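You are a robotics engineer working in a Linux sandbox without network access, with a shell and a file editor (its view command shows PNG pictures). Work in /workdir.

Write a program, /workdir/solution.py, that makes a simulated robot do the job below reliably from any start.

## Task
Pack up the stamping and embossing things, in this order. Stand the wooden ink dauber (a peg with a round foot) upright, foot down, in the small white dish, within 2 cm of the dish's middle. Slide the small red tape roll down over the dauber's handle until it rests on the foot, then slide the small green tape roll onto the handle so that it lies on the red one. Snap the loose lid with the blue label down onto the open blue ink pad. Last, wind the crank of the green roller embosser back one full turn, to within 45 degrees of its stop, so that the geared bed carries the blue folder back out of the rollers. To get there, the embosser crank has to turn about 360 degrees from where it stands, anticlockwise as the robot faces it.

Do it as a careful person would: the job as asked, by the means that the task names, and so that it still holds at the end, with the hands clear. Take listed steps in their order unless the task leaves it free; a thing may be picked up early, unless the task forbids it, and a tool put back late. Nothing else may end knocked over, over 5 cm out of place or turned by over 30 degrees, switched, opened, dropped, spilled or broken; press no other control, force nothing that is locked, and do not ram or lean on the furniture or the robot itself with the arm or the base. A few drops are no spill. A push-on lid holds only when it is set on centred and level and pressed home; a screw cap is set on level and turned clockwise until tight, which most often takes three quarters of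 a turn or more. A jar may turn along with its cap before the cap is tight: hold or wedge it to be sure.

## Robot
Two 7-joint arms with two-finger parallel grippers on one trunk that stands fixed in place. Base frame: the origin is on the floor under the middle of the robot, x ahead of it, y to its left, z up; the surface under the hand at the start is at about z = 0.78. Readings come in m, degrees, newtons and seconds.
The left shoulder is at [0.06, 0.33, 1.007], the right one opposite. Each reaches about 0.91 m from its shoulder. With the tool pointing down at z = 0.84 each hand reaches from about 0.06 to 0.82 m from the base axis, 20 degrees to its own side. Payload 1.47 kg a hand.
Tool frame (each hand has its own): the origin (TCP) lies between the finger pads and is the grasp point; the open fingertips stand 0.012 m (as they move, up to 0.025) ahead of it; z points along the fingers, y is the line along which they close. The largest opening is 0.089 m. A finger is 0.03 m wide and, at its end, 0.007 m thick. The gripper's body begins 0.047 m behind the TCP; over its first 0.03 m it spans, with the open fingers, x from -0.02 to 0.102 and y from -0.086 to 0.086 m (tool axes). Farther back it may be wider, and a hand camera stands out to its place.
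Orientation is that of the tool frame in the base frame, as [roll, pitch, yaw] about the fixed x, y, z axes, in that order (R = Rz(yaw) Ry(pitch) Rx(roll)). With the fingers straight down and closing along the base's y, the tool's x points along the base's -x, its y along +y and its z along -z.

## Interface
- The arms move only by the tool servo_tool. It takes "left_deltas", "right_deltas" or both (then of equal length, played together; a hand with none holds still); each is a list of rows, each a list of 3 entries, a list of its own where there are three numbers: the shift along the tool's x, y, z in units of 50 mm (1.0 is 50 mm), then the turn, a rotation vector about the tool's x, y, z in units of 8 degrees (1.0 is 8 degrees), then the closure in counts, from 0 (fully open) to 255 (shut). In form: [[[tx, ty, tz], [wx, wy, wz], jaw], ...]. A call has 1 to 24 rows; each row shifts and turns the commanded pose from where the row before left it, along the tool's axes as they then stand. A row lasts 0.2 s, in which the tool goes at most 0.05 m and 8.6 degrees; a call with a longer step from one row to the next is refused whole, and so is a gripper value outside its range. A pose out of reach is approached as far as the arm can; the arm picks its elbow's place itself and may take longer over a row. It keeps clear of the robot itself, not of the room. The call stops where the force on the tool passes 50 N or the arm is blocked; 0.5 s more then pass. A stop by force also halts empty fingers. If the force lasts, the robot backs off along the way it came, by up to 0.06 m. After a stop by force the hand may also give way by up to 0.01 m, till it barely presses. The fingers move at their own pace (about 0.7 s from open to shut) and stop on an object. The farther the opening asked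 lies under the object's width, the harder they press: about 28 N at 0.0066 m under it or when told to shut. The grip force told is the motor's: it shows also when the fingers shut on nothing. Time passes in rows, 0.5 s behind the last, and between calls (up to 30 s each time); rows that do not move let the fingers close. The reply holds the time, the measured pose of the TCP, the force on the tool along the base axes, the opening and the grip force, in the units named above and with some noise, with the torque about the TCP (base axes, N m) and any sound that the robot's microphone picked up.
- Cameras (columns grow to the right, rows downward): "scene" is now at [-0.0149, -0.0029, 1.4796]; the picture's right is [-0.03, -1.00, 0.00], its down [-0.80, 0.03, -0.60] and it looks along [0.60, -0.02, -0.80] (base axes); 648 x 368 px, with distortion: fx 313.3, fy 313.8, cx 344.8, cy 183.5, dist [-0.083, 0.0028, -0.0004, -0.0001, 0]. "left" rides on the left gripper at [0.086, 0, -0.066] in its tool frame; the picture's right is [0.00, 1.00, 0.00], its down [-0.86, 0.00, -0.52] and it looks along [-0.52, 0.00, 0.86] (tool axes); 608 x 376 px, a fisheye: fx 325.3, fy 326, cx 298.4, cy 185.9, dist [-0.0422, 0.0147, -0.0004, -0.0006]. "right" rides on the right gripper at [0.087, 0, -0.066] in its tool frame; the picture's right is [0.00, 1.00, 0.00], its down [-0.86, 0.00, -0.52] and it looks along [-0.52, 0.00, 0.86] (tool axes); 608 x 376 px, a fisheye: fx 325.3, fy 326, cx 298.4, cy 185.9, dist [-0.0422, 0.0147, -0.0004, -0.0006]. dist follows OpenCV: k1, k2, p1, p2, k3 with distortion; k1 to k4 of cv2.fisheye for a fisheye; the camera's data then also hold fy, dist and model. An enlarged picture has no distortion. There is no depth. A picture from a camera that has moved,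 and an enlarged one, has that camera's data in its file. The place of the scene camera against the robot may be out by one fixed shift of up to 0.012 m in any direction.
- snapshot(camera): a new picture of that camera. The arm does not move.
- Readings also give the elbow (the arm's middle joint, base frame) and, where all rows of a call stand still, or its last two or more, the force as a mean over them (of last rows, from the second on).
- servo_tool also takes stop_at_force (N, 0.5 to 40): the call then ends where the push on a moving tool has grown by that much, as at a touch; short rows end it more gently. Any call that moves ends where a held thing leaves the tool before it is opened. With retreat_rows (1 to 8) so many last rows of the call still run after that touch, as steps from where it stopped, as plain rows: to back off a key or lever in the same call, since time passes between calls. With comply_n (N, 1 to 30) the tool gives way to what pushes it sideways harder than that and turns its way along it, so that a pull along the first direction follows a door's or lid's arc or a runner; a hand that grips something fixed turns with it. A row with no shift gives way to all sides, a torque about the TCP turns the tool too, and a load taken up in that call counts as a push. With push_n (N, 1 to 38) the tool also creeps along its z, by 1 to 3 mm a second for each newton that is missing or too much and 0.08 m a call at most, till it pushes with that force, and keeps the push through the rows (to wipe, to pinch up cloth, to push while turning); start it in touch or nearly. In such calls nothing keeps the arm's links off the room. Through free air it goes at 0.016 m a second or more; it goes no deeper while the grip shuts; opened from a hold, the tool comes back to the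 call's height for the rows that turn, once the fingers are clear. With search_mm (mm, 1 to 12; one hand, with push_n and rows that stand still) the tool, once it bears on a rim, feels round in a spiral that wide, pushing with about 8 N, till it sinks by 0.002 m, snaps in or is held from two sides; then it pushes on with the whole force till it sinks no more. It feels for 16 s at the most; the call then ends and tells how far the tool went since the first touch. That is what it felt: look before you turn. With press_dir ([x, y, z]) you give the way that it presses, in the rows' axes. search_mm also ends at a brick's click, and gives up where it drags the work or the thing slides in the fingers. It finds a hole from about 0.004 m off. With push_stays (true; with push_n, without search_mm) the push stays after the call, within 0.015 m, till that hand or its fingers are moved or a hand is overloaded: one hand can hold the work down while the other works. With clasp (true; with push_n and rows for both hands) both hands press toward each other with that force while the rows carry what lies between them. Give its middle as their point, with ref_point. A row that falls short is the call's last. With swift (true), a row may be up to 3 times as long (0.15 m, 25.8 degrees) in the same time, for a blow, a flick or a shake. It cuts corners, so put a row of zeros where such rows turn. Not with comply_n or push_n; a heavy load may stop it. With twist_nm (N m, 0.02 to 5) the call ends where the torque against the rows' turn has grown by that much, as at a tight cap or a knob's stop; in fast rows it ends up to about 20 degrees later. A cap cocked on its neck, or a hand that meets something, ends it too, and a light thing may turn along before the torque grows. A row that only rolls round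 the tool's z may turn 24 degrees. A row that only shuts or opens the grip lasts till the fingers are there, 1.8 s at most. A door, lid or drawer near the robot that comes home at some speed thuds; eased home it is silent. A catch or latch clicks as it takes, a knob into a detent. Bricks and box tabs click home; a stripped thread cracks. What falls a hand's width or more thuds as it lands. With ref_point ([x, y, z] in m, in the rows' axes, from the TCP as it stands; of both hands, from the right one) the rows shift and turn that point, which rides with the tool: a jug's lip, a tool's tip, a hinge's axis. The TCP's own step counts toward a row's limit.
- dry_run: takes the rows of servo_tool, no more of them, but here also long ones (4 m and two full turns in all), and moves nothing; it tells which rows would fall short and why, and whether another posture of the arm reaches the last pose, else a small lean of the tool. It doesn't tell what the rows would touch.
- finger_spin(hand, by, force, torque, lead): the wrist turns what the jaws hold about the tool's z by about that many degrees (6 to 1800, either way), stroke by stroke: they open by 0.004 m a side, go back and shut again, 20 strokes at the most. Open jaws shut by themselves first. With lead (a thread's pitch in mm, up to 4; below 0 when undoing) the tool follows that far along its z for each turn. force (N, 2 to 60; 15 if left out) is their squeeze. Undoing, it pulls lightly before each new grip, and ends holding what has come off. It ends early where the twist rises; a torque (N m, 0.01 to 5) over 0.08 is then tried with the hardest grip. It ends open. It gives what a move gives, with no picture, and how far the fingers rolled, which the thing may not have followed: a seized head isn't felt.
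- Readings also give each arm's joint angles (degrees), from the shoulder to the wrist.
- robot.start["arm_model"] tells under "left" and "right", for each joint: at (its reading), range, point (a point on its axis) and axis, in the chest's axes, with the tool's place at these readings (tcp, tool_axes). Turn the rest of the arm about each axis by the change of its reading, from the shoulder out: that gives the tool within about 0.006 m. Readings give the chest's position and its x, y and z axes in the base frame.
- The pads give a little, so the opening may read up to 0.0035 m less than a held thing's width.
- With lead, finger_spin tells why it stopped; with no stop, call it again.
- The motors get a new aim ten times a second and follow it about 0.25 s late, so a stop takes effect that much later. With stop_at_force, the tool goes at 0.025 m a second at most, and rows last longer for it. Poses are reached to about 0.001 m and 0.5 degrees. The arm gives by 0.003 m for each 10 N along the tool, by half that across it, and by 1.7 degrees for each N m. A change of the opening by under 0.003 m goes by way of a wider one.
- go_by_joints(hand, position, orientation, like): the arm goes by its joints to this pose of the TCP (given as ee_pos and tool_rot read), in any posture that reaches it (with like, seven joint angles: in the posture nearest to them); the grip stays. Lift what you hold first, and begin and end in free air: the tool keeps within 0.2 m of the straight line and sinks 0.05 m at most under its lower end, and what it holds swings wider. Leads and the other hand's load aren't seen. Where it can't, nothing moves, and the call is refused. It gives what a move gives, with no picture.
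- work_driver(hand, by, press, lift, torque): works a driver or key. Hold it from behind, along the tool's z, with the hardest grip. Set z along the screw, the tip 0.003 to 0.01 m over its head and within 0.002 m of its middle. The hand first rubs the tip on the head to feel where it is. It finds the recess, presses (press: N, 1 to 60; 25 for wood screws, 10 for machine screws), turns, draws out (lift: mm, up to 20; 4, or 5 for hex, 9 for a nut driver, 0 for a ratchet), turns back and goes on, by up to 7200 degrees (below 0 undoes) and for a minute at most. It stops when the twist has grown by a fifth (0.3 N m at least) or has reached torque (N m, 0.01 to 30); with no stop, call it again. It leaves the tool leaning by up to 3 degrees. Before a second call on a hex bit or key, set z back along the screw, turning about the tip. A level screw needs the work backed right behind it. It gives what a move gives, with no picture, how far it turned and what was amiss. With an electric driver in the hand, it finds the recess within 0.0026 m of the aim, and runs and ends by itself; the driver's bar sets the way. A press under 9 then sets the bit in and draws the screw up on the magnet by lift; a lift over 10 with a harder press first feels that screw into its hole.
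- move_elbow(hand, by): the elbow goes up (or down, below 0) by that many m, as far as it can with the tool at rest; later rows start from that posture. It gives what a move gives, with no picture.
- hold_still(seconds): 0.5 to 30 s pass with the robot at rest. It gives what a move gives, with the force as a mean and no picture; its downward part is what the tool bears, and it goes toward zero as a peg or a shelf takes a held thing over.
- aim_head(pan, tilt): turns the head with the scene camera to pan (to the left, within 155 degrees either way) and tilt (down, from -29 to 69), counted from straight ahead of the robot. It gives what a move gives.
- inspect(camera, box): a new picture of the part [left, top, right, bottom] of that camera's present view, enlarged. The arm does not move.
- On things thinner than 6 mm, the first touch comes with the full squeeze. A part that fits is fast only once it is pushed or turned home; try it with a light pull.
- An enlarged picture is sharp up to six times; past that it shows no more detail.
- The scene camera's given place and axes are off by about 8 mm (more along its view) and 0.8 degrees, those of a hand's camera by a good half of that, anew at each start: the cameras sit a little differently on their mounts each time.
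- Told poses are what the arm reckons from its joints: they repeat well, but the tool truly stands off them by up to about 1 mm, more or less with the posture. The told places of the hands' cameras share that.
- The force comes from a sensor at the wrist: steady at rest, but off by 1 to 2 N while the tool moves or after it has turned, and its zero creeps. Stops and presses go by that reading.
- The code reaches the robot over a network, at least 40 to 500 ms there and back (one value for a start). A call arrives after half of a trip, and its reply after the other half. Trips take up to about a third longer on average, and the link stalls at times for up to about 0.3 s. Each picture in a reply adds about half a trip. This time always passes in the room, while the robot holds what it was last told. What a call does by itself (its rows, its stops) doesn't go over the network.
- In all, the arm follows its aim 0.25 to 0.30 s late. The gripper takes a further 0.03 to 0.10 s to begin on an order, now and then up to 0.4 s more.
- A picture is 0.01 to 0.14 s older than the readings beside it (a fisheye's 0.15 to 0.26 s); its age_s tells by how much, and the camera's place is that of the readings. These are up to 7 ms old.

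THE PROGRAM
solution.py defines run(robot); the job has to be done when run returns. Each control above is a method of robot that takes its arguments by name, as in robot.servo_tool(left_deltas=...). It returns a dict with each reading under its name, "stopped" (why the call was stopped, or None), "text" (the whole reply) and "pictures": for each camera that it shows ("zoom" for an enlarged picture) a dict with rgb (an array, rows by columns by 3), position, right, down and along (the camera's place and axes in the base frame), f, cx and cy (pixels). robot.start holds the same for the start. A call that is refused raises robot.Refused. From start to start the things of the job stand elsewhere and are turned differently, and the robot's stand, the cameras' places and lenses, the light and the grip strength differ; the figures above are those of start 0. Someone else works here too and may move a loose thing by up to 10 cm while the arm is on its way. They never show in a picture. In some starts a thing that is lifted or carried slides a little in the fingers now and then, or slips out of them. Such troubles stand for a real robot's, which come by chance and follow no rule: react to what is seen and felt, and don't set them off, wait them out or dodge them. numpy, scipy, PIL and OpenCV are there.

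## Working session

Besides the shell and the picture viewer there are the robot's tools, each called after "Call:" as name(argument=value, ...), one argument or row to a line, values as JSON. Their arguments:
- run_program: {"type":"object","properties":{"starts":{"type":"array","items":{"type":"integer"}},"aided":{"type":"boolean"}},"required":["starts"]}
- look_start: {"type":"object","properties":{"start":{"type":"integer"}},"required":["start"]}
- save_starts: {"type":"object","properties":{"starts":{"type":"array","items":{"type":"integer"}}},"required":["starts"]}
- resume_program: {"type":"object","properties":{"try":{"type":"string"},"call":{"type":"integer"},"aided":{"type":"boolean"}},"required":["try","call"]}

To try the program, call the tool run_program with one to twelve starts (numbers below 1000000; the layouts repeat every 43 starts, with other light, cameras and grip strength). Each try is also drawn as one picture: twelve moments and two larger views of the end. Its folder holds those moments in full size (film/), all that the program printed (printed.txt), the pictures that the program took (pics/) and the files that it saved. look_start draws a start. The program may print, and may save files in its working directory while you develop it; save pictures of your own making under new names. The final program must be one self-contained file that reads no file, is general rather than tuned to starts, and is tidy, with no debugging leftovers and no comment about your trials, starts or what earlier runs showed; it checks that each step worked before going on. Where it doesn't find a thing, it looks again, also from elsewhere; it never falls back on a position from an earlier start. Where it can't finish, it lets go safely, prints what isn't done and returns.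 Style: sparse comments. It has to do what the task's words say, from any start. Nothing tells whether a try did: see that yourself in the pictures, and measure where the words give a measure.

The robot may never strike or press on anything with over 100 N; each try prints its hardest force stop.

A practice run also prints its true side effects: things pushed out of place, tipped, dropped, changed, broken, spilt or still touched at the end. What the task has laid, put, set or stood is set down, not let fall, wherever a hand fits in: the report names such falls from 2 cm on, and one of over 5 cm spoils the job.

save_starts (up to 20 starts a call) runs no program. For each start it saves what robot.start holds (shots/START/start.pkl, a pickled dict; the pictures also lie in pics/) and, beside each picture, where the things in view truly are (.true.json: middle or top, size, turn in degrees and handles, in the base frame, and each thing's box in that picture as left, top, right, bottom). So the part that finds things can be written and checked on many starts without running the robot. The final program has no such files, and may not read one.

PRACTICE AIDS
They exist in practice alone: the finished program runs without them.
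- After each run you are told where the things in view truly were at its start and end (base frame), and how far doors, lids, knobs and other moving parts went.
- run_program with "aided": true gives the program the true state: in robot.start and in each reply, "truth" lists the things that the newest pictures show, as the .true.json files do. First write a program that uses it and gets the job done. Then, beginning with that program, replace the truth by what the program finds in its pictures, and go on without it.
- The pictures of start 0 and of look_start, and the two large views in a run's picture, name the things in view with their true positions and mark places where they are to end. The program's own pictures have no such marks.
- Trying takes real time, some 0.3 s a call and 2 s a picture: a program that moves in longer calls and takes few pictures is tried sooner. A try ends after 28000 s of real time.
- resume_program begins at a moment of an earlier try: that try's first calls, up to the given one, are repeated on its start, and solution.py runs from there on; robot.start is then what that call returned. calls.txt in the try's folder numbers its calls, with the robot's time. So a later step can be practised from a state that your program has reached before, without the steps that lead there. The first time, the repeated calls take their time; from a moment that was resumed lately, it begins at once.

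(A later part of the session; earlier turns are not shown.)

```bash
cd /workdir; ls; cat build.sh; wc -l dev/*.py; cat dev/a_vision.py
```

```text
build.sh
dev
ex.py
mont.py
pics
runs
shots
solution.py
start0
tab.py
cd /workdir; cat dev/a_vision.py dev/b_job.py > solution.py; cp solution.py dev/sol.py
[ "$1" = dev ] && cat dev/z_dev.py >> solution.py
python3 -m pyflakes dev/sol.py 2>/dev/null; python3 -c "import solution"; wc -l dev/sol.py
   391 dev/a_vision.py
   492 dev/b_job.py
    30 dev/c1.py
    25 dev/e2.py
    35 dev/e3.py
    24 dev/e4.py
    17 dev/k1.py
    14 dev/k2.py
    35 dev/k3.py
    26 dev/k4.py
    18 dev/k5.py
    82 dev/lib0.py
    33 dev/m1.py
    20 dev/m2.py
    30 dev/m3.py
    40 dev/m4.py
    44 dev/off.py
   883 dev/sol.py
    17 dev/t1.py
    13 dev/t2.py
     9 dev/t3.py
    20 dev/tools.py
    80 dev/vision0.py
    58 dev/z_dev.py
  2436 total
"""Packs up the stamping bench: dauber, two tape rolls, ink pad lid and embosser crank."""
from contextlib import suppress
from dataclasses import dataclass, replace

import cv2
import numpy as np
from scipy.ndimage import gaussian_filter1d, map_coordinates
from scipy.optimize import least_squares
from scipy.spatial.transform import Rotation

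TABLE = 0.78
X, Y, Z = np.eye(3)


class Setback(Exception):
    """A step did not go as planned and has to be tried again."""


# ---------------------------------------------------------------- geometry

def turn(axis, degrees):
    return Rotation.from_rotvec(np.radians(degrees) * axis / np.linalg.norm(axis)).as_matrix()


def pose(at=(0, 0, 0), axes=np.eye(3)):
    frame = np.eye(4)
    frame[:3, :3], frame[:3, 3] = axes, at
    return frame


def carry(frame, points):
    return np.asarray(points) @ frame[:3, :3].T + frame[:3, 3]


def shifted(frame, by):
    return pose(by) @ frame


def at_height(frame, z):
    return shifted(frame, (z - frame[2, 3]) * Z)


def turned(frame, rotation, about):
    return pose(about - rotation @ about, rotation) @ frame


def tilt(frame):
    return np.degrees(np.arccos(np.clip(frame[2, 2], -1, 1)))


def levelled(frame):
    """The frame, turned the shortest way until its z axis stands up."""
    rotation = Rotation.align_vectors([Z], [frame[:3, 2]])[0].as_matrix()
    return turned(frame, rotation, frame[:3, 3])


def heading(vector):
    return np.degrees(np.arctan2(vector[1], vector[0]))


def wrap(angle, period=360):
    return (angle + period / 2) % period - period / 2


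def apart(one, other):
    return np.linalg.norm(one[:2, 3] - other[:2, 3])


def tool_axes(bearing, lean=0):
    """Fingers down, camera toward the bearing; a lean swings the fingers that way."""
    return turn(Z, bearing) @ turn(Y, -lean) @ np.diag([1.0, -1, -1])


# ---------------------------------------------------------------- the things

def lathe(*profile):
    """Points of a turned part, from (radius, height) pairs in mm."""
    angles = np.linspace(0, 2 * np.pi, 48, endpoint=False)
    rings = [np.c_[r * np.cos(angles), r * np.sin(angles), np.full(48, z)] for r, z in profile]
    return np.vstack(rings) / 1000


def block(xs, ys, zs, edge=0):
    """Points of a box with rounded edges, from its bounds in mm."""
    ball = np.array([[x, y, z] for x in (-1, 0, 1) for y in (-1, 0, 1) for z in (-1, 0, 1) if x or y or z])
    ball = edge * ball / np.linalg.norm(ball, axis=1, keepdims=True) if edge else np.zeros((1, 3))
    inner = [(low + edge, high - edge) for low, high in (xs, ys, zs)]
    return np.vstack([ball + (x, y, z) for x in inner[0] for y in inner[1] for z in inner[2]]) / 1000


def resting(headings, tipped=0, height=0):
    return [pose((0, 0, TABLE + height), turn(Z, h) @ turn(Y, tipped)) for h in headings]


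@dataclass(frozen=True, eq=False)
class Thing:
    name: str
    tint: tuple           # log(red/green) and log(blue/green), less those of the bench's wood
    spread: tuple         # how much paler, stronger or off in hue the tint may be
    parts: list           # the convex parts that show the tint; the origin is the base's middle
    rests: list           # the ways in which it can lie on the bench
    width: float = 0      # between the fingers
    tips: float = 0       # height of the fingertips above its base when it is held
    lettered: bool = None
    casing: list = ()     # parts of another tint
    bare: float = 1       # the share of its outline that stands out from what is behind

    @property
    def middle(self):
        points = np.vstack(self.parts)
        return (points.min(axis=0) + points.max(axis=0)) / 2

    @property
    def body(self):
        return np.vstack([*self.parts, *self.casing])

    @property
    def round(self):
        return self.lettered is None


DISH_FLOOR, DAUBER_FOOT, ROLL_HEIGHT, PAD_RIM = 0.004, 0.014, 0.02, 0.008
CRANK_HUB, CRANK_RADIUS, CRANK_GRIP = np.array([-0.016, 0, 0.096]), 0.066, -0.065

WOOD_KNOB = lathe((7.8, 40), (11.55, 62), (5.9, 72))
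DAUBER = Thing("dauber", (0.095, -0.155), (0.09, 0.3, 0.09),
               [lathe((16.6, 8.3), (16.6, 13), (5.5, 16)), lathe((5.5, 16), (7.8, 40)), WOOD_KNOB],
               resting([0]) + resting(range(0, 360, 15), 96, 0.018), 0.0226, 0.041,
               casing=[lathe((16, 0))], bare=0.85)
KNOB = replace(DAUBER, name="dauber's knob", parts=[WOOD_KNOB], rests=[], bare=0.75)
RED = Thing("red roll", (0.8, 0.08), (0.42, 2, 0.25), [lathe((23.5, 0), (23.5, 19.7))],
            resting([0]) + resting(range(0, 180, 15), 90, 0.0235), 0.0475, 0.004)
GREEN = replace(RED, name="green roll", tint=(-0.62, -0.22), spread=(0.34, 2, 0.22))
DISH = Thing("dish", (-0.1, 0.18), (0.1, 0.1, 0.07), [lathe((49.5, 27.5), (47, 16), (39, 6))], resting([0]),
             bare=0.9)
LID = Thing("lid", (-0.7, 0.38), (0.42, 3, 0.25), [block((-32, 32), (-22, 22), (10, 10))],
            resting(range(0, 180, 15)), 0.056, 0.0027, True, [block((-38, 38), (-28, 28), (0, 10))])
PAD = replace(LID, name="ink pad", parts=[block((-33, 33), (-23, 23), (7.5, 14), 1.5)], lettered=False)
LID_IN_GLARE = replace(LID, tint=(-0.2, 0.2), spread=(0.15, 3, 0.15), parts=[block((-38, 38), (-28, 28), (5, 10), 2)])
EMBOSSER = Thing("embosser", (-0.35, 0.15), (0.16, 0.2, 0.1),
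                 [block((0, 28), (-36.5, 36.5), (0, 125.5), 7), block((-10, 80), (-75, 75), (0, 6))],
                 resting(range(-45, 46, 15)), 0.0216, bare=0.65)


# ---------------------------------------------------------------- seeing

FLAT, LEVEL, FREE = [0, 1, 5], [0, 1, 2, 5], [0, 1, 2, 3, 4, 5]


def camera_pose(picture):
    axes = np.column_stack([picture["right"], picture["down"], picture["along"]])
    return pose(picture["position"], Rotation.from_matrix(axes).as_matrix())


def smoothed(picture):
    return cv2.GaussianBlur(picture["rgb"].astype(np.float32), (0, 0), 1.0)


def tints(picture):
    logs = np.log(smoothed(picture) + 4)
    return logs[..., [0, 2]] - logs[..., [1]]


def wood_tint(picture):
    """The commonest warm tint in the middle of a picture of the bench."""
    rows, columns = picture["rgb"].shape[:2]
    middle = tints(picture)[rows // 6:rows * 2 // 3, columns // 6:columns * 5 // 6].reshape(-1, 2)
    warmth = middle[:, 0] - middle[:, 1]
    tint = np.median(middle[warmth > np.percentile(warmth, 75)], axis=0)
    for reach in (0.1, 0.1, 0.06, 0.06):
        tint = np.median(middle[np.linalg.norm(middle - tint, axis=1) < reach], axis=0)
    return tint


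def sample(image, pixels):
    return map_coordinates(image, [pixels[..., 1], pixels[..., 0]], order=1, mode="nearest")


def within(polygon, pixels):
    sides, offsets = np.roll(polygon, -1, axis=0) - polygon, pixels[:, None] - polygon
    return (sides[:, 0] * offsets[..., 1] - sides[:, 1] * offsets[..., 0] >= 0).all(axis=1)


class View:
    """An enlarged, undistorted picture with its camera."""

    def __init__(self, picture, wood, mount=np.eye(4)):
        self.told = camera_pose(picture)
        self.camera = self.told @ mount
        self.focal, self.centre = picture["f"], np.array([picture["cx"], picture["cy"]])
        self.colours, self.tint = list(np.moveaxis(smoothed(picture), 2, 0) / 40), tints(picture) - wood
        self.size = np.array(self.tint.shape[1::-1])
        self.screens = []

    def project(self, points):
        local = (points - self.camera[:3, 3]) @ self.camera[:3, :3]
        return local[..., :2] / np.maximum(local[..., 2:], 0.01) * self.focal + self.centre

    def on_plane(self, pixel, z):
        ray = self.camera[:3, :3] @ np.r_[(pixel - self.centre) / self.focal, 1]
        return self.camera[:3, 3] + ray * (z - self.camera[2, 3]) / min(ray[2], -0.05)

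    def scale(self, point):
        return self.focal / max((point - self.camera[:3, 3]) @ self.camera[:3, 2], 0.03)

    def hull(self, points):
        pixels = self.project(points).astype(np.float32)
        order = cv2.convexHull(pixels, returnPoints=False)[:, 0]
        return order, pixels[order]

    def screen(self, points):
        """Notes a convex body that hides what is behind it."""
        self.screens.append(self.hull(points)[1])

    def shows(self, pixels):
        shown = ((pixels > 3) & (pixels < self.size - 4)).all(axis=1)
        for polygon in self.screens:
            shown &= ~within(polygon, pixels)
        return shown

    def likeness(self, thing):
        """For each pixel, from 0 to 1, how much it has the thing's tint."""
        own = np.array(thing.tint)
        way = own / np.linalg.norm(own)
        along, across = (self.tint - own) @ way, (self.tint - own) @ [-way[1], way[0]]
        paler, stronger, hue = thing.spread
        hue = hue * (1 + np.maximum(along, 0) / np.linalg.norm(own))
        distance = np.hypot(along / np.where(along < 0, paler, stronger), across / hue)
        return np.clip(1.5 - distance, 0, 1).astype(np.float32)


def outline(view, thing, place):
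    """Points of the thing on its outline, their pixels and normals, and the share in sight."""
    hulls = [view.hull(carry(place, part)) for part in thing.parts]
    rows = []
    for part, (order, polygon) in zip(thing.parts, hulls):
        sides = np.roll(polygon, -1, axis=0) - polygon
        lengths = np.linalg.norm(sides, axis=1) + 1e-9
        ends = np.cumsum(lengths)
        marks = np.linspace(0, ends[-1], int(np.clip(ends[-1] / 3, 20, 140)), endpoint=False)
        side = np.searchsorted(ends, marks)
        share = (1 - (ends[side] - marks) / lengths[side])[:, None]
        points = part[order[side]] * (1 - share) + part[np.roll(order, -1)[side]] * share
        pixels = view.project(carry(place, points))
        normals = sides[side][:, ::-1] * [1, -1] / lengths[side, None]
        outer = np.ones(len(marks), bool)
        for _, other in hulls:
            outer &= ~within(other, pixels + 2 * normals)
        rows.append(np.c_[points, pixels, normals][outer])
    rows = np.vstack(rows)
    shown = view.shows(rows[:, 3:5])
    return rows[shown, :3], rows[shown, 3:5], rows[shown, 5:], shown.mean()


def edges(layers, pixels, normals, span):
    """How far along each normal the layers change most from inside to outside, and by how much."""
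    blur = max(1.0, span / 4)
    steps = np.arange(-span - 3 * blur, span + 3 * blur, 0.5)
    lines = pixels[:, None] + steps[:, None] * normals[:, None]
    along = (normals[:, ::-1] * [1, -1])[:, None]
    profiles = np.array([np.mean([sample(layer, lines + side * along) for side in (-1.5, 0, 1.5)], axis=0)
                         for layer in layers])
    contrast = profiles[..., steps < -span].mean(axis=2) - profiles[..., steps > span].mean(axis=2)
    contrast = contrast / (np.linalg.norm(contrast, axis=0) + 1e-9) if len(layers) > 1 else np.ones_like(contrast)
    drop = -gaussian_filter1d(np.sum(profiles * contrast[..., None], axis=0), 2 * blur, axis=1, order=1) * 5 * blur
    peak = np.argmax(np.where(np.abs(steps) <= span, drop, -9), axis=1)
    before, top, after = (drop[np.arange(len(peak)), peak + k] for k in (-1, 0, 1))
    return steps[peak] + 0.25 * np.clip((after - before) / (2 * top - before - after + 1e-9), -2, 2), top


def refine(view, thing, place, free, reach=0.005):
    """Fits the thing's outline to the picture; gives its pose and the share of outline that fits."""
    likeness = view.likeness(thing)
    scale = view.scale(carry(place, thing.middle))

    def nudged(start, step):
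        full = np.zeros(6)
        full[free] = step
        rotation = Rotation.from_rotvec(full[3:] / 30).as_matrix()
        return shifted(turned(start, rotation, carry(start, thing.middle)), full[:3] / 1000)

    coarse = [([likeness], max(reach * 0.6 ** stage, 0.0015)) for stage in range(5)]
    for layers, distance in coarse + [(view.colours, distance) for distance in (0.002, 0.0015, 0.001, 0.001)]:
        span = max(2.5, distance * scale)
        points, pixels, normals, share = outline(view, thing, place)
        if share < 0.3:
            return place, 0.0
        offsets, drops = edges(layers, pixels, normals, span)
        clear = drops > 0.25
        if clear.sum() < 12:
            return place, 0.0
        targets = np.sum(pixels * normals, axis=1) + offsets

        def misfit(step):
            moved = view.project(carry(nudged(place, step), points))
            return np.r_[(np.sum(moved * normals, axis=1) - targets)[clear], step * span / 12]

        fit = least_squares(misfit, np.zeros(len(free)), loss="cauchy", f_scale=span / 3, max_nfev=12)
        place = nudged(place, fit.x)
    _, pixels, normals, share = outline(view, thing, place)
    if share < 0.3:
        return place, 0.0
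    gap = max(2.0, 0.0015 * scale) * normals
    tinted = sample(likeness, pixels - gap) - sample(likeness, pixels + gap) > 0.4
    sharp = np.abs(edges(view.colours, pixels, normals, span)[0]) < 0.6 * span
    return place, np.mean(tinted & sharp) / thing.bare


def stencil(view, thing, place, shrink, half):
    """A filter that answers to the thing's silhouette, centred on its middle."""
    mask = np.zeros((2 * half + 1,) * 2, np.uint8)
    middle = view.project(carry(place, thing.middle))
    for part in thing.parts:
        polygon = (view.hull(carry(place, part))[1] - middle) * shrink + half
        cv2.fillConvexPoly(mask, np.round(polygon * 16).astype(np.int32), 1, shift=4)
    band = cv2.dilate(mask, np.ones((7, 7), np.uint8)) - mask
    return (mask / mask.sum() - band / max(band.sum(), 1)).astype(np.float32)


def guesses(view, thing):
    """The likeliest rough poses of the thing on the bench."""
    likeness = view.likeness(thing)
    for polygon in view.screens:
        cv2.fillConvexPoly(likeness, np.round(polygon).astype(np.int32), 0.3)
    _, _, blobs, centres = cv2.connectedComponentsWithStats((likeness > 0.5).astype(np.uint8))
    extent = np.linalg.norm(np.vstack(thing.parts) - thing.middle, axis=1).max()
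    found = []
    for blob in 1 + np.argsort(-blobs[1:, cv2.CC_STAT_AREA])[:12]:
        pixels = extent * view.scale(view.on_plane(centres[blob], TABLE + thing.middle[2]))
        if blobs[blob, cv2.CC_STAT_AREA] < 0.2 * pixels ** 2 or pixels < 6:
            continue
        shrink = min(1.0, 20 / pixels)
        corner = np.maximum(blobs[blob, :2] - int(pixels), 0)
        far = blobs[blob, :2] + blobs[blob, 2:4] + int(pixels)
        crop = cv2.resize(likeness[corner[1]:far[1], corner[0]:far[0]], None, fx=shrink, fy=shrink,
                          interpolation=cv2.INTER_AREA)
        options = []
        for rest in thing.rests:
            pixel, middle = centres[blob], carry(rest, thing.middle)
            for _ in range(2):
                place = shifted(rest, view.on_plane(pixel, middle[2]) - middle)
                answer = cv2.filter2D(crop, -1, stencil(view, thing, place, shrink, 32),
                                      borderType=cv2.BORDER_CONSTANT)
                _, score, _, peak = cv2.minMaxLoc(answer)
                pixel = corner + (np.array(peak) + 0.5) / shrink - 0.5
            options.append((score, shifted(rest, view.on_plane(pixel, middle[2]) - middle)))
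        found += [options[0]] + sorted(options[1:], key=lambda option: -option[0])[:1]
    return [place for score, place in sorted(found, key=lambda option: -option[0])[:5] if score > 0.3]


def lettering_fits(view, thing, place):
    """Tells the lid's lettered label from the plain felt of the pad."""
    if thing.lettered is None:
        return True
    top = thing.body[:, 2].max()
    grid = [(x, y, top) for x in np.linspace(-0.026, 0.026, 40) for y in np.linspace(-0.016, 0.016, 25)]
    pixels = view.project(carry(place, grid))
    pixels = pixels[view.shows(pixels)]
    return len(pixels) > 50 and (np.mean(sample(view.likeness(PAD), pixels) < 0.6) > 0.05) == thing.lettered


def find(view, thing, hint=None, free=FLAT, least=0.55):
    """The thing's pose and how well it fits; (None, 0) if the picture doesn't show it."""
    best = None, 0.0
    for starts in ([] if hint is None else [hint], None):
        for start in guesses(view, thing) if starts is None else starts:
            place, match = refine(view, thing, start, FLAT)
            if free != FLAT:
                place, match = refine(view, thing, place, free, 0.003)
            if match > max(best[1], least) and lettering_fits(view, thing, place):
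                best = place, match
        if not thing.rests or best[1] > 0.8 and tilt(best[0]) < 10:
            break
    if best[0] is None and thing is LID:
        place, match = find(view, LID_IN_GLARE, hint, free, 0.8)
        return place, 0.7 * match
    return best


def crank_angle(view, embosser):
    """Where the crank points: degrees anticlockwise from straight down, seen from the front."""
    angles = np.arange(360)
    spokes = np.c_[np.zeros(360), -np.sin(np.radians(angles)), -np.cos(np.radians(angles))]
    green = view.likeness(EMBOSSER)
    steel = 1 - np.mean([sample(green, view.project(carry(embosser, CRANK_HUB + r * spokes)))
                         for r in (0.018, 0.021, 0.024)], axis=0)
    smooth = gaussian_filter1d(steel, 15, mode="wrap")
    if smooth.max() < 0.6 or np.median(steel) > 0.5:
        raise Setback("the crank's arm is not to be seen")
    offsets = wrap(angles - np.argmax(smooth))
    return np.argmax(smooth) + np.mean(offsets[(np.abs(offsets) < 40) & (steel > 0.5)])
```

```bash
cd /workdir; cat dev/b_job.py
```

```text
# ---------------------------------------------------------------- the hands

WIDEST, JAW_STEP = 0.0888, 0.000349
PARK_JOINTS, CRANK_JOINTS = [-44, -35, 0, 160, 0, 56, -44], [35, 47, -20, 103, 22, -28, 3]


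def fingertips(opening):
    """How far the fingertips stand ahead of the TCP."""
    return np.interp(opening, [0, 0.019, 0.033, 0.051, 0.068, 0.078, 0.089],
                     [0.0242, 0.0252, 0.0247, 0.0226, 0.019, 0.0165, 0.012])


def clearance(tool, opening, points):
    """The gap between the points and the space that the hand sweeps on its way to this pose."""
    local = carry(np.linalg.inv(tool), points)
    local[:, 1] = np.abs(local[:, 1])
    half = opening / 2
    finger = (-0.016, half, -1), (0.016, half + 0.012, fingertips(opening))
    knuckle = (-0.02, half, -1), (0.02, half + 0.04, -0.015)
    body = (-0.02, 0, -1), (0.125, 0.086, -0.047)
    return min(np.linalg.norm(local - np.clip(local, *box), axis=1).min() for box in (finger, knuckle, body))


def enlarge(robot, camera, way, angle):
    """An enlarged picture round a direction in the camera's axes."""
    lens = robot.start["pictures"][camera]
    size = np.array(lens["rgb"].shape[1::-1])
    off = np.linalg.norm(way[:2]) + 1e-9
    pixel = [lens["cx"], lens["cy"]] + lens["f"] * np.arctan2(off, way[2]) * way[:2] / off
    half = lens["f"] * angle
    box = np.r_[np.clip(pixel - half, 0, size - 80), np.clip(pixel + half, 80, size)]
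    return robot.inspect(camera=camera, box=[int(side) for side in box])["pictures"]["zoom"]


class Hand:
    """One arm with its gripper and camera."""

    def __init__(self, robot, side):
        self.robot, self.side, self.reply = robot, side, robot.start
        self.shoulder = np.array([0.06, 0.33 if side == "left" else -0.33, 1.007])
        self.aim, self.jaw, self.heard = self.pose, 0, ""
        self.camera = np.linalg.inv(self.pose) @ camera_pose(robot.start["pictures"][side])
        self.wood = wood_tint(robot.start["pictures"][side])
        self.mount, self.calibrated = np.eye(4), False
        self.load, self.grip = None, None

    def reading(self, name):
        return self.reply[f"{self.side}_{name}"]

    @property
    def pose(self):
        axes = Rotation.from_euler("xyz", self.reading("tool_rot"), degrees=True).as_matrix()
        return pose(self.reading("ee_pos"), axes)

    def azimuth(self, frame):
        return heading(frame[:3, 3] - self.shoulder)

    def rows(self, targets, step):
        rows, now = [], self.aim
        for target in targets:
            shift, axes = target[:3, 3] - now[:3, 3], now[:3, :3]
            spin = Rotation.from_matrix(axes.T @ target[:3, :3]).as_rotvec(degrees=True)
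            count = int(np.ceil(max(np.linalg.norm(shift) / step, np.linalg.norm(spin) / 7)))
            for _ in range(count):
                rows.append([(axes.T @ shift / count / 0.05).tolist(), (spin / count / 8).tolist(), self.jaw])
                axes = axes @ Rotation.from_rotvec(spin / count, degrees=True).as_matrix()
            now = target
        return rows

    def follow(self, targets, step=0.04, rest=0, **options):
        """Moves through the poses; gives the reason if the move was stopped."""
        rows = self.rows(targets, step) + rest * [[[0, 0, 0], [0, 0, 0], self.jaw]]
        for first in range(0, len(rows), 24):
            self.reply = self.robot.servo_tool(**{f"{self.side}_deltas": rows[first:first + 24]}, **options)
            self.heard += "".join(line for line in self.reply["text"].splitlines() if "heard" in line)
            if self.reply["stopped"]:
                self.aim = self.pose
                return self.reply["stopped"]
        self.aim = targets[-1] if targets else self.aim
        return None

    def go(self, *targets):
        """Moves through free air and settles at the last pose."""
        for path in (targets, targets[-1:]):
            start = self.aim[:3, 3]
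            stopped = self.follow(path, rest=2)
            if stopped:
                if "left the tool" not in stopped:
                    back = (start - self.aim[:3, 3]) * [1, 1, 0]
                    self.follow([shifted(self.aim, back * min(1, 0.03 / (np.linalg.norm(back) + 1e-9)))])
                raise Setback(stopped)
            if np.linalg.norm(self.pose[:3, 3] - self.aim[:3, 3]) < 0.004:
                return
            self.aim = self.pose
        raise Setback(f"the {self.side} hand does not reach that far")

    def feel(self, target, force):
        """Moves slowly and ends at a touch."""
        return self.follow([target], 0.004, stop_at_force=force)

    def swing(self, target, joints):
        angles = Rotation.from_matrix(target[:3, :3]).as_euler("xyz", degrees=True)
        self.reply = self.robot.go_by_joints(hand=self.side, position=target[:3, 3].tolist(),
                                             orientation=angles.tolist(), like=joints)
        self.aim = self.pose
        self.go(target)

    def open(self, width):
        self.jaw = int(np.clip((WIDEST - width) / JAW_STEP, 0, 255))
        self.follow([], rest=1)

    def holds(self, thing):
        return abs(self.reading("grip_width") - thing.width) < 0.007 and self.reading("grasp_force") > 2

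    def look(self, point, reach, past_load=True):
        """A view of what lies within reach of the point, with the fingers and their load screened off."""
        way = carry(np.linalg.inv(self.pose @ self.camera), point)
        picture = enlarge(self.robot, self.side, way, np.arctan2(reach, np.linalg.norm(way)))
        view = View(picture, self.wood, self.mount)
        view.tool = camera_pose(picture) @ np.linalg.inv(self.camera)
        half, tip = self.reading("grip_width") / 2, fingertips(self.reading("grip_width"))
        for side in (-1, 1):
            view.screen(carry(view.tool, [(x, side * (half + y), tip + z) for x in (-0.016, 0.016) for y, z in
                                          ((-0.001, 0.001), (0.009, 0.001), (-0.001, -0.045), (0.028, -0.045))]))
        if self.load and past_load:
            view.screen(carry(view.tool @ self.grip, self.load.body))
        return view


# ---------------------------------------------------------------- the job

HEAD = np.array([0, 0, 1.48])
SURVEY = [(0.45, -0.17), (0.45, 0.18), (0.9, 0.2), (0.8, -0.2), (0.4, -0.5), (0.4, 0.5), (0.25, 0)]
ATTEMPTS = 7

# For each thing to be placed: what it goes on, and its height above the bench when it is there.
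SEATS = {DAUBER: (DISH, DISH_FLOOR), RED: (KNOB, DISH_FLOOR + DAUBER_FOOT),
         GREEN: (KNOB, DISH_FLOOR + DAUBER_FOOT + ROLL_HEIGHT), LID: (PAD, PAD_RIM)}


class Job:
    def __init__(self, robot):
        self.robot = robot
        self.hands = self.stacker, self.closer = Hand(robot, "right"), Hand(robot, "left")
        self.wood = wood_tint(robot.start["pictures"]["scene"])
        self.places, self.missed, self.bumps = {}, {}, []
        self.crank_start, self.wound = None, 0

    # Finding things

    def survey(self, *things):
        """Looks over the bench with the head, the hands out of the way."""
        for hand in self.hands:
            self.park(hand)
        matches = dict.fromkeys(things, 0.0)
        for spot in SURVEY:
            way = np.r_[spot, TABLE] - HEAD
            dip = np.degrees(np.arctan2(-way[2], np.linalg.norm(way[:2])))
            self.robot.aim_head(pan=heading(way), tilt=min(dip, 68))
            view = View(enlarge(self.robot, "scene", Z, 0.34), self.wood)
            for thing in things:
                place, match = find(view, thing)
                if match > matches[thing] and self.plausible(thing, place):
                    self.places[thing], matches[thing] = place, match
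            if min(matches.values()) > 0.75:
                return

    def plausible(self, thing, place):
        """Whether a sighting is within reach, and not too far from where the thing went missing."""
        reach = min(apart(place, pose(hand.shoulder)) for hand in self.hands)
        return (reach < (1.05 if thing is EMBOSSER else 0.75)
                and apart(place, self.missed.get(thing, place)) < (0.35 if thing in SEATS else 0.16))

    def where(self, thing):
        if thing not in self.places:
            self.survey(thing)
        if thing not in self.places:
            raise Setback(f"the {thing.name} is not to be found")
        return self.places[thing]

    def sight(self, hand, thing, free=FLAT):
        """Finds the thing with the hand's camera, first where it was last seen, then round about."""
        last = self.missed[thing] = self.places.pop(thing)
        size = np.linalg.norm(thing.body - thing.middle, axis=1).max()
        for reach in (size + 0.025, 0.25):
            place, _ = find(hand.look(carry(last, thing.middle), reach), thing, last, free)
            if place is not None and self.plausible(thing, place):
                self.places[thing] = place
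                return place
        raise Setback(f"the {thing.name} is not where it was")

    def calibrate(self, hand, thing):
        """Finds how the hand's camera is off on its mount, by looking at one thing from three sides."""
        self.approach(hand, thing)
        bearing = hand.azimuth(self.places[thing])
        terms, seen = [], []
        for swing in (60, 0, -60):
            self.hover(hand, pose(self.places[thing][:3, 3], tool_axes(bearing + swing)))
            seen.append(self.sight(hand, thing, LEVEL)[:3, 3] - TABLE * Z)
            terms.append(np.c_[-(hand.pose @ hand.camera)[:3, :3], X, Y])
        answer = np.linalg.lstsq(np.vstack(terms), np.hstack(seen), rcond=None)[0]
        if np.abs(np.vstack(terms) @ answer - np.hstack(seen)).max() > 0.002 or np.abs(answer[:3]).max() > 0.015:
            raise Setback(f"the views of the {thing.name} disagree")
        hand.mount, hand.calibrated = pose(answer[:3]), True

    # Moving over the bench

    def obstacles(self, *but):
        """Points of the known things; one that seems to lie on its side may yet stand."""
        bodies = []
        for thing, place in self.places.items():
            if thing not in but:
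                upright = at_height(pose(carry(place, thing.middle), turn(Z, heading(place[:3, 0]))), TABLE)
                bodies += [carry(place, thing.body), carry(upright if tilt(place) > 25 else place, thing.body)]
        return np.vstack([*bodies, *self.bumps, np.zeros(3)])

    def safe_height(self, hand, start, end):
        """The lowest TCP height at which the hand and its load pass over everything on this way."""
        points = self.obstacles(hand.load)
        way = np.linspace(start[:2, 3], end[:2, 3], 20)
        near = np.linalg.norm(points[:, None, :2] - way, axis=2).min(axis=1) < 0.07
        hang = 0.025
        if hand.load:
            hang = max(hang, *(-carry(pose(axes=tool[:3, :3]) @ hand.grip, hand.load.body)[:, 2].min()
                               for tool in (start, end)))
        return max([TABLE + 0.04, *points[near, 2] + 0.015]) + hang

    def hover(self, hand, tool):
        """Takes the hand to just above this pose, over whatever stands in between."""
        start, level = hand.aim, self.safe_height(hand, hand.aim, tool)
        path = [at_height(start, max(level, start[2, 3]))]
        first, last = heading(start[:3, 0]), heading(tool[:3, 0])
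        if abs(last - first) > 150:
            path.append(turned(path[0], turn(Z, (last - first) / 2), path[0][:3, 3]))
        hand.go(*path, at_height(tool, level), at_height(tool, self.safe_height(hand, tool, tool)))

    def rise(self, hand):
        hand.go(at_height(hand.aim, max(hand.aim[2, 3], self.safe_height(hand, hand.aim, hand.aim))))

    def park(self, hand):
        spot = pose((0.26, np.copysign(0.52, hand.shoulder[1]), 0.9), tool_axes(0))
        if apart(hand.aim, spot) < 0.01:
            return
        if hand.aim[2, 3] > 1:
            back = pose((0.25, hand.aim[1, 3], hand.aim[2, 3]), hand.aim[:3, :3])
            hand.go(back, pose((0.25, hand.shoulder[1], 1.08), hand.aim[:3, :3]))
            hand.swing(spot, PARK_JOINTS)
        else:
            self.rise(hand)
            hand.go(at_height(spot, max(hand.aim[2, 3], self.safe_height(hand, hand.aim, spot))))

    def stance(self, hand, thing, place, grip, opening):
        """The tool pose with most room round the fingers for having the thing upright at this place."""
        azimuth = hand.azimuth(place)
        swings = np.arange(-105, 106, 15)
        if not thing.round:
            swings = [s for s in wrap(heading(place[:3, 0]) - azimuth + np.array([0, 180])) if abs(s) < 125]
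        points = self.obstacles(thing)
        tools = [pose(place[:3, 3], turn(Z, azimuth + s)) @ np.linalg.inv(grip) for s in swings]
        scores = [min(clearance(tool, opening, points), 0.02) - 1e-5 * abs(s) for tool, s in zip(tools, swings)]
        return tools[np.argmax(scores)]

    # Picking and placing

    def approach(self, hand, thing):
        """Brings the open hand over the thing; gives the pose in which to grasp it."""
        opening = thing.width + 0.026
        grip = pose((thing.tips + fingertips(thing.width)) * Z, tool_axes(0))
        hand.open(opening)
        for _ in range(4):
            last = self.where(thing)
            self.hover(hand, self.stance(hand, thing, last, grip, opening))
            place = self.sight(hand, thing, FREE)
            grasp = self.stance(hand, thing, place, grip, opening)
            if apart(place, last) < 0.02:
                return grasp, grip
        raise Setback(f"the {thing.name} does not stay put")

    def pick(self, hand, thing, grasp, grip):
        place = self.places[thing]
        if tilt(place) > 25:
            raise Setback(f"the {thing.name} is not upright")
        self.hover(hand, grasp)
        if hand.feel(grasp, 4):
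            half = hand.reading("grip_width") / 2
            self.bumps.append(carry(hand.pose, [(0, y, fingertips(2 * half)) for y in (-half, half)]))
            raise Setback(f"the fingers met something at the {thing.name}")
        hand.go(grasp)
        if apart(self.sight(hand, thing), place) > 0.005:
            raise Setback(f"the {thing.name} has moved")
        hand.heard = ""
        hand.open(0)
        if not hand.holds(thing):
            raise Setback(f"the fingers missed the {thing.name}")
        hand.load, hand.grip = thing, grip

    def check_grip(self, hand):
        """Sees how the load sits in the fingers; gives how far the tool has to turn for it."""
        expected = hand.aim @ hand.grip
        view = hand.look(carry(expected, hand.load.middle), 0.055, past_load=False)
        place, match = refine(view, hand.load, expected, FREE, 0.012)
        if match < 0.5:
            raise Setback(f"the {hand.load.name} is not to be seen in the fingers")
        hand.grip = np.linalg.inv(hand.aim) @ place
        return tilt(place)

    def deliver(self, hand):
        """Lines the load up with its seat, looking at both from one side, and sets it down."""
        thing = hand.load
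        mark, height = SEATS[thing]
        opening = thing.width + 0.012
        for _ in range(4):
            last = self.where(mark)
            tool = self.stance(hand, thing, at_height(last, TABLE + height), hand.grip, opening)
            self.hover(hand, shifted(tool, -0.035 * turn(Z, heading(tool[:3, 0])) @ X))
            askew = self.check_grip(hand)
            if apart(self.sight(hand, mark), last) < 0.015 and askew < 6:
                break
        else:
            raise Setback(f"the {thing.name} does not line up with the {mark.name}")
        seat = at_height(self.places[mark], TABLE + height)
        facing = heading((hand.aim @ hand.grip)[:3, 0])
        if not thing.round:
            facing += wrap(heading(seat[:3, 0]) - facing, 180)
        seat = pose(seat[:3, 3], turn(Z, facing))
        tool = seat @ np.linalg.inv(hand.grip)
        self.hover(hand, tool)
        touched = hand.feel(shifted(tool, -0.007 * Z), 4)
        if not hand.holds(thing):
            raise Setback(f"the {thing.name} left the fingers")
        if thing is LID:
            self.press_home(hand)
        elif not touched or hand.pose[2, 3] - tool[2, 3] > 0.005:
            raise Setback(f"the {thing.name} did not come down on its seat")
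        self.release(hand, seat)

    def press_home(self, hand):
        for force in (8, 20):
            hand.feel(shifted(hand.aim, -0.012 * Z), force)
            if "snap" in hand.heard:
                return
        raise Setback("the lid did not snap on")

    def release(self, hand, place):
        hand.open(hand.load.width + 0.012)
        self.places[hand.load], hand.load = place, None
        self.rise(hand)

    def is_seated(self, hand, thing):
        mark, height = SEATS[thing]
        place = self.places[thing]
        if tilt(place) > 10 or abs(place[2, 3] - TABLE - height) > 0.006:
            return False
        if thing is DAUBER:
            self.places[KNOB] = at_height(levelled(place), TABLE + height)
            return apart(place, self.where(DISH)) < 0.05 and apart(place, self.sight(hand, DISH)) < 0.012
        return apart(place, self.where(mark)) < 0.01 and (thing is not LID or "snap" in hand.heard)

    def put(self, hand, thing, pattern):
        """One attempt at getting the thing onto its seat; true once it is seen to be there."""
        if not hand.calibrated:
            self.calibrate(hand, pattern)
        if not hand.load:
            grasp, grip = self.approach(hand, thing)
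            if self.is_seated(hand, thing):
                return True
            self.pick(hand, thing, grasp, grip)
        self.deliver(hand)
        return False

    def recover(self, hand):
        """Notes a load that has gone, and gets the hand back into free air."""
        hand.follow([], rest=1)
        if hand.load and not hand.holds(hand.load):
            self.places[hand.load], hand.load = at_height(levelled(hand.aim @ hand.grip), TABLE), None
        if not hand.load and hand.jaw == 255:
            hand.open(hand.reading("grip_width") + 0.012)
        self.rise(hand)

    # The crank

    def crank_pose(self, angle, back=0):
        """The tool on the crank's handle, leaning so that the wrist stays near one height."""
        embosser = self.places[EMBOSSER]
        handle = CRANK_HUB + turn(-X, angle) @ (-CRANK_RADIUS * Z)
        handle[0] = CRANK_GRIP - back
        axes = tool_axes(heading(embosser[:3, 0]), min(72, max(52, 60 - 12 * np.cos(np.radians(angle)))))
        return pose(carry(embosser, handle) - 0.01 * axes[:, 2], axes)

    def read_crank(self, hand):
        """Looks at the embosser from the front and notes how far its crank has been wound."""
        for _ in range(3):
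            last = self.where(EMBOSSER)
            spot = last @ pose((-0.155, 0, 0.12), tool_axes(0, 65))
            if tilt(hand.aim) > 150:
                self.hover(hand, self.ready_pose(hand))
                hand.swing(spot, CRANK_JOINTS)
            hand.go(spot)
            view = hand.look(carry(last, (0, 0, 0.06)), 0.095)
            place, _ = find(view, EMBOSSER, last, LEVEL)
            if place is None:
                self.leave_crank(hand)
                del self.places[EMBOSSER]
                continue
            self.places[EMBOSSER] = at_height(place, TABLE)
            if apart(place, last) < 0.01:
                angle = crank_angle(view, place)
                if self.crank_start is None:
                    self.crank_start = angle
                self.wound += wrap(angle - self.crank_start - self.wound)
                return
        raise Setback("the embosser is not to be seen clearly")

    def ready_pose(self, hand):
        way = turn(Z, hand.azimuth(self.where(EMBOSSER))) @ X
        return at_height(pose(hand.shoulder + 0.27 * way, tool_axes(0)), 0.88)

    def leave_crank(self, hand):
        if tilt(hand.aim) < 150:
            hand.swing(self.ready_pose(hand), [12, -35, 0, 163, 0, 52, 12])

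    def wind(self, hand):
        """One attempt at winding the crank; true once it is seen to be nearly a full turn back."""
        self.read_crank(hand)
        if self.wound > 335:
            return True
        hand.open(0.05)
        hand.go(self.crank_pose(self.crank_start + self.wound, back=0.05))
        try:
            if hand.feel(self.crank_pose(self.crank_start + self.wound), 8):
                raise Setback("the fingers met something at the crank")
            hand.open(0)
            if not hand.holds(EMBOSSER):
                raise Setback("the fingers missed the crank's handle")
            hand.open(hand.reading("grip_width") - 0.002)
            self.turn_crank(hand)
        finally:
            hand.open(0.05)
            hand.go(shifted(hand.aim, self.places[EMBOSSER][:3, :3] @ [-0.06, 0, 0.015]))
        return False

    def turn_crank(self, hand):
        while self.wound < 348:
            before = self.wound
            angles = np.minimum(before + np.arange(5, 61, 5), 352)
            stopped = hand.follow([self.crank_pose(self.crank_start + a) for a in np.unique(angles)],
                                  stop_at_force=20)
            handle = carry(np.linalg.inv(self.places[EMBOSSER]) @ hand.pose, 0.01 * Z) - CRANK_HUB
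            self.wound += wrap(np.degrees(np.arctan2(-handle[1], -handle[2])) - self.crank_start - before)
            if not hand.holds(EMBOSSER):
                raise Setback("the crank's handle left the fingers")
            if stopped and (np.linalg.norm(hand.reading("force")) > 12 or self.wound < before + 1):
                raise Setback("the crank resists")

    # The whole

    def persist(self, hand, attempt):
        for _ in range(ATTEMPTS):
            try:
                if attempt():
                    return True
            except (Setback, self.robot.Refused) as setback:
                print(f"Setback: {setback}.")
                with suppress(Setback):
                    self.recover(hand)
        return False

    def work(self):
        """Does the steps in their order; gives those that are left."""
        stacker, closer = self.hands
        steps = [("the dauber in the dish", stacker, lambda: self.put(stacker, DAUBER, RED)),
                 ("the red roll on the dauber", stacker, lambda: self.put(stacker, RED, RED)),
                 ("the green roll on the red one", stacker, lambda: self.put(stacker, GREEN, RED)),
                 ("the lid on the ink pad", closer, lambda: self.put(closer, LID, LID)),
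                 ("the crank wound back", closer, lambda: self.wind(closer))]
        self.survey(DAUBER, DISH, RED, GREEN, LID, PAD, EMBOSSER)
        while steps:
            _, hand, attempt = steps[0]
            self.park(closer if hand is stacker else stacker)
            if not self.persist(hand, attempt):
                break
            steps.pop(0)
        self.leave_crank(closer)
        self.park(stacker)
        return [name for name, _, _ in steps]


def run(robot):
    left = Job(robot).work()
    print("Not done: " + "; ".join(left) + "." if left else "All steps are done.")
```

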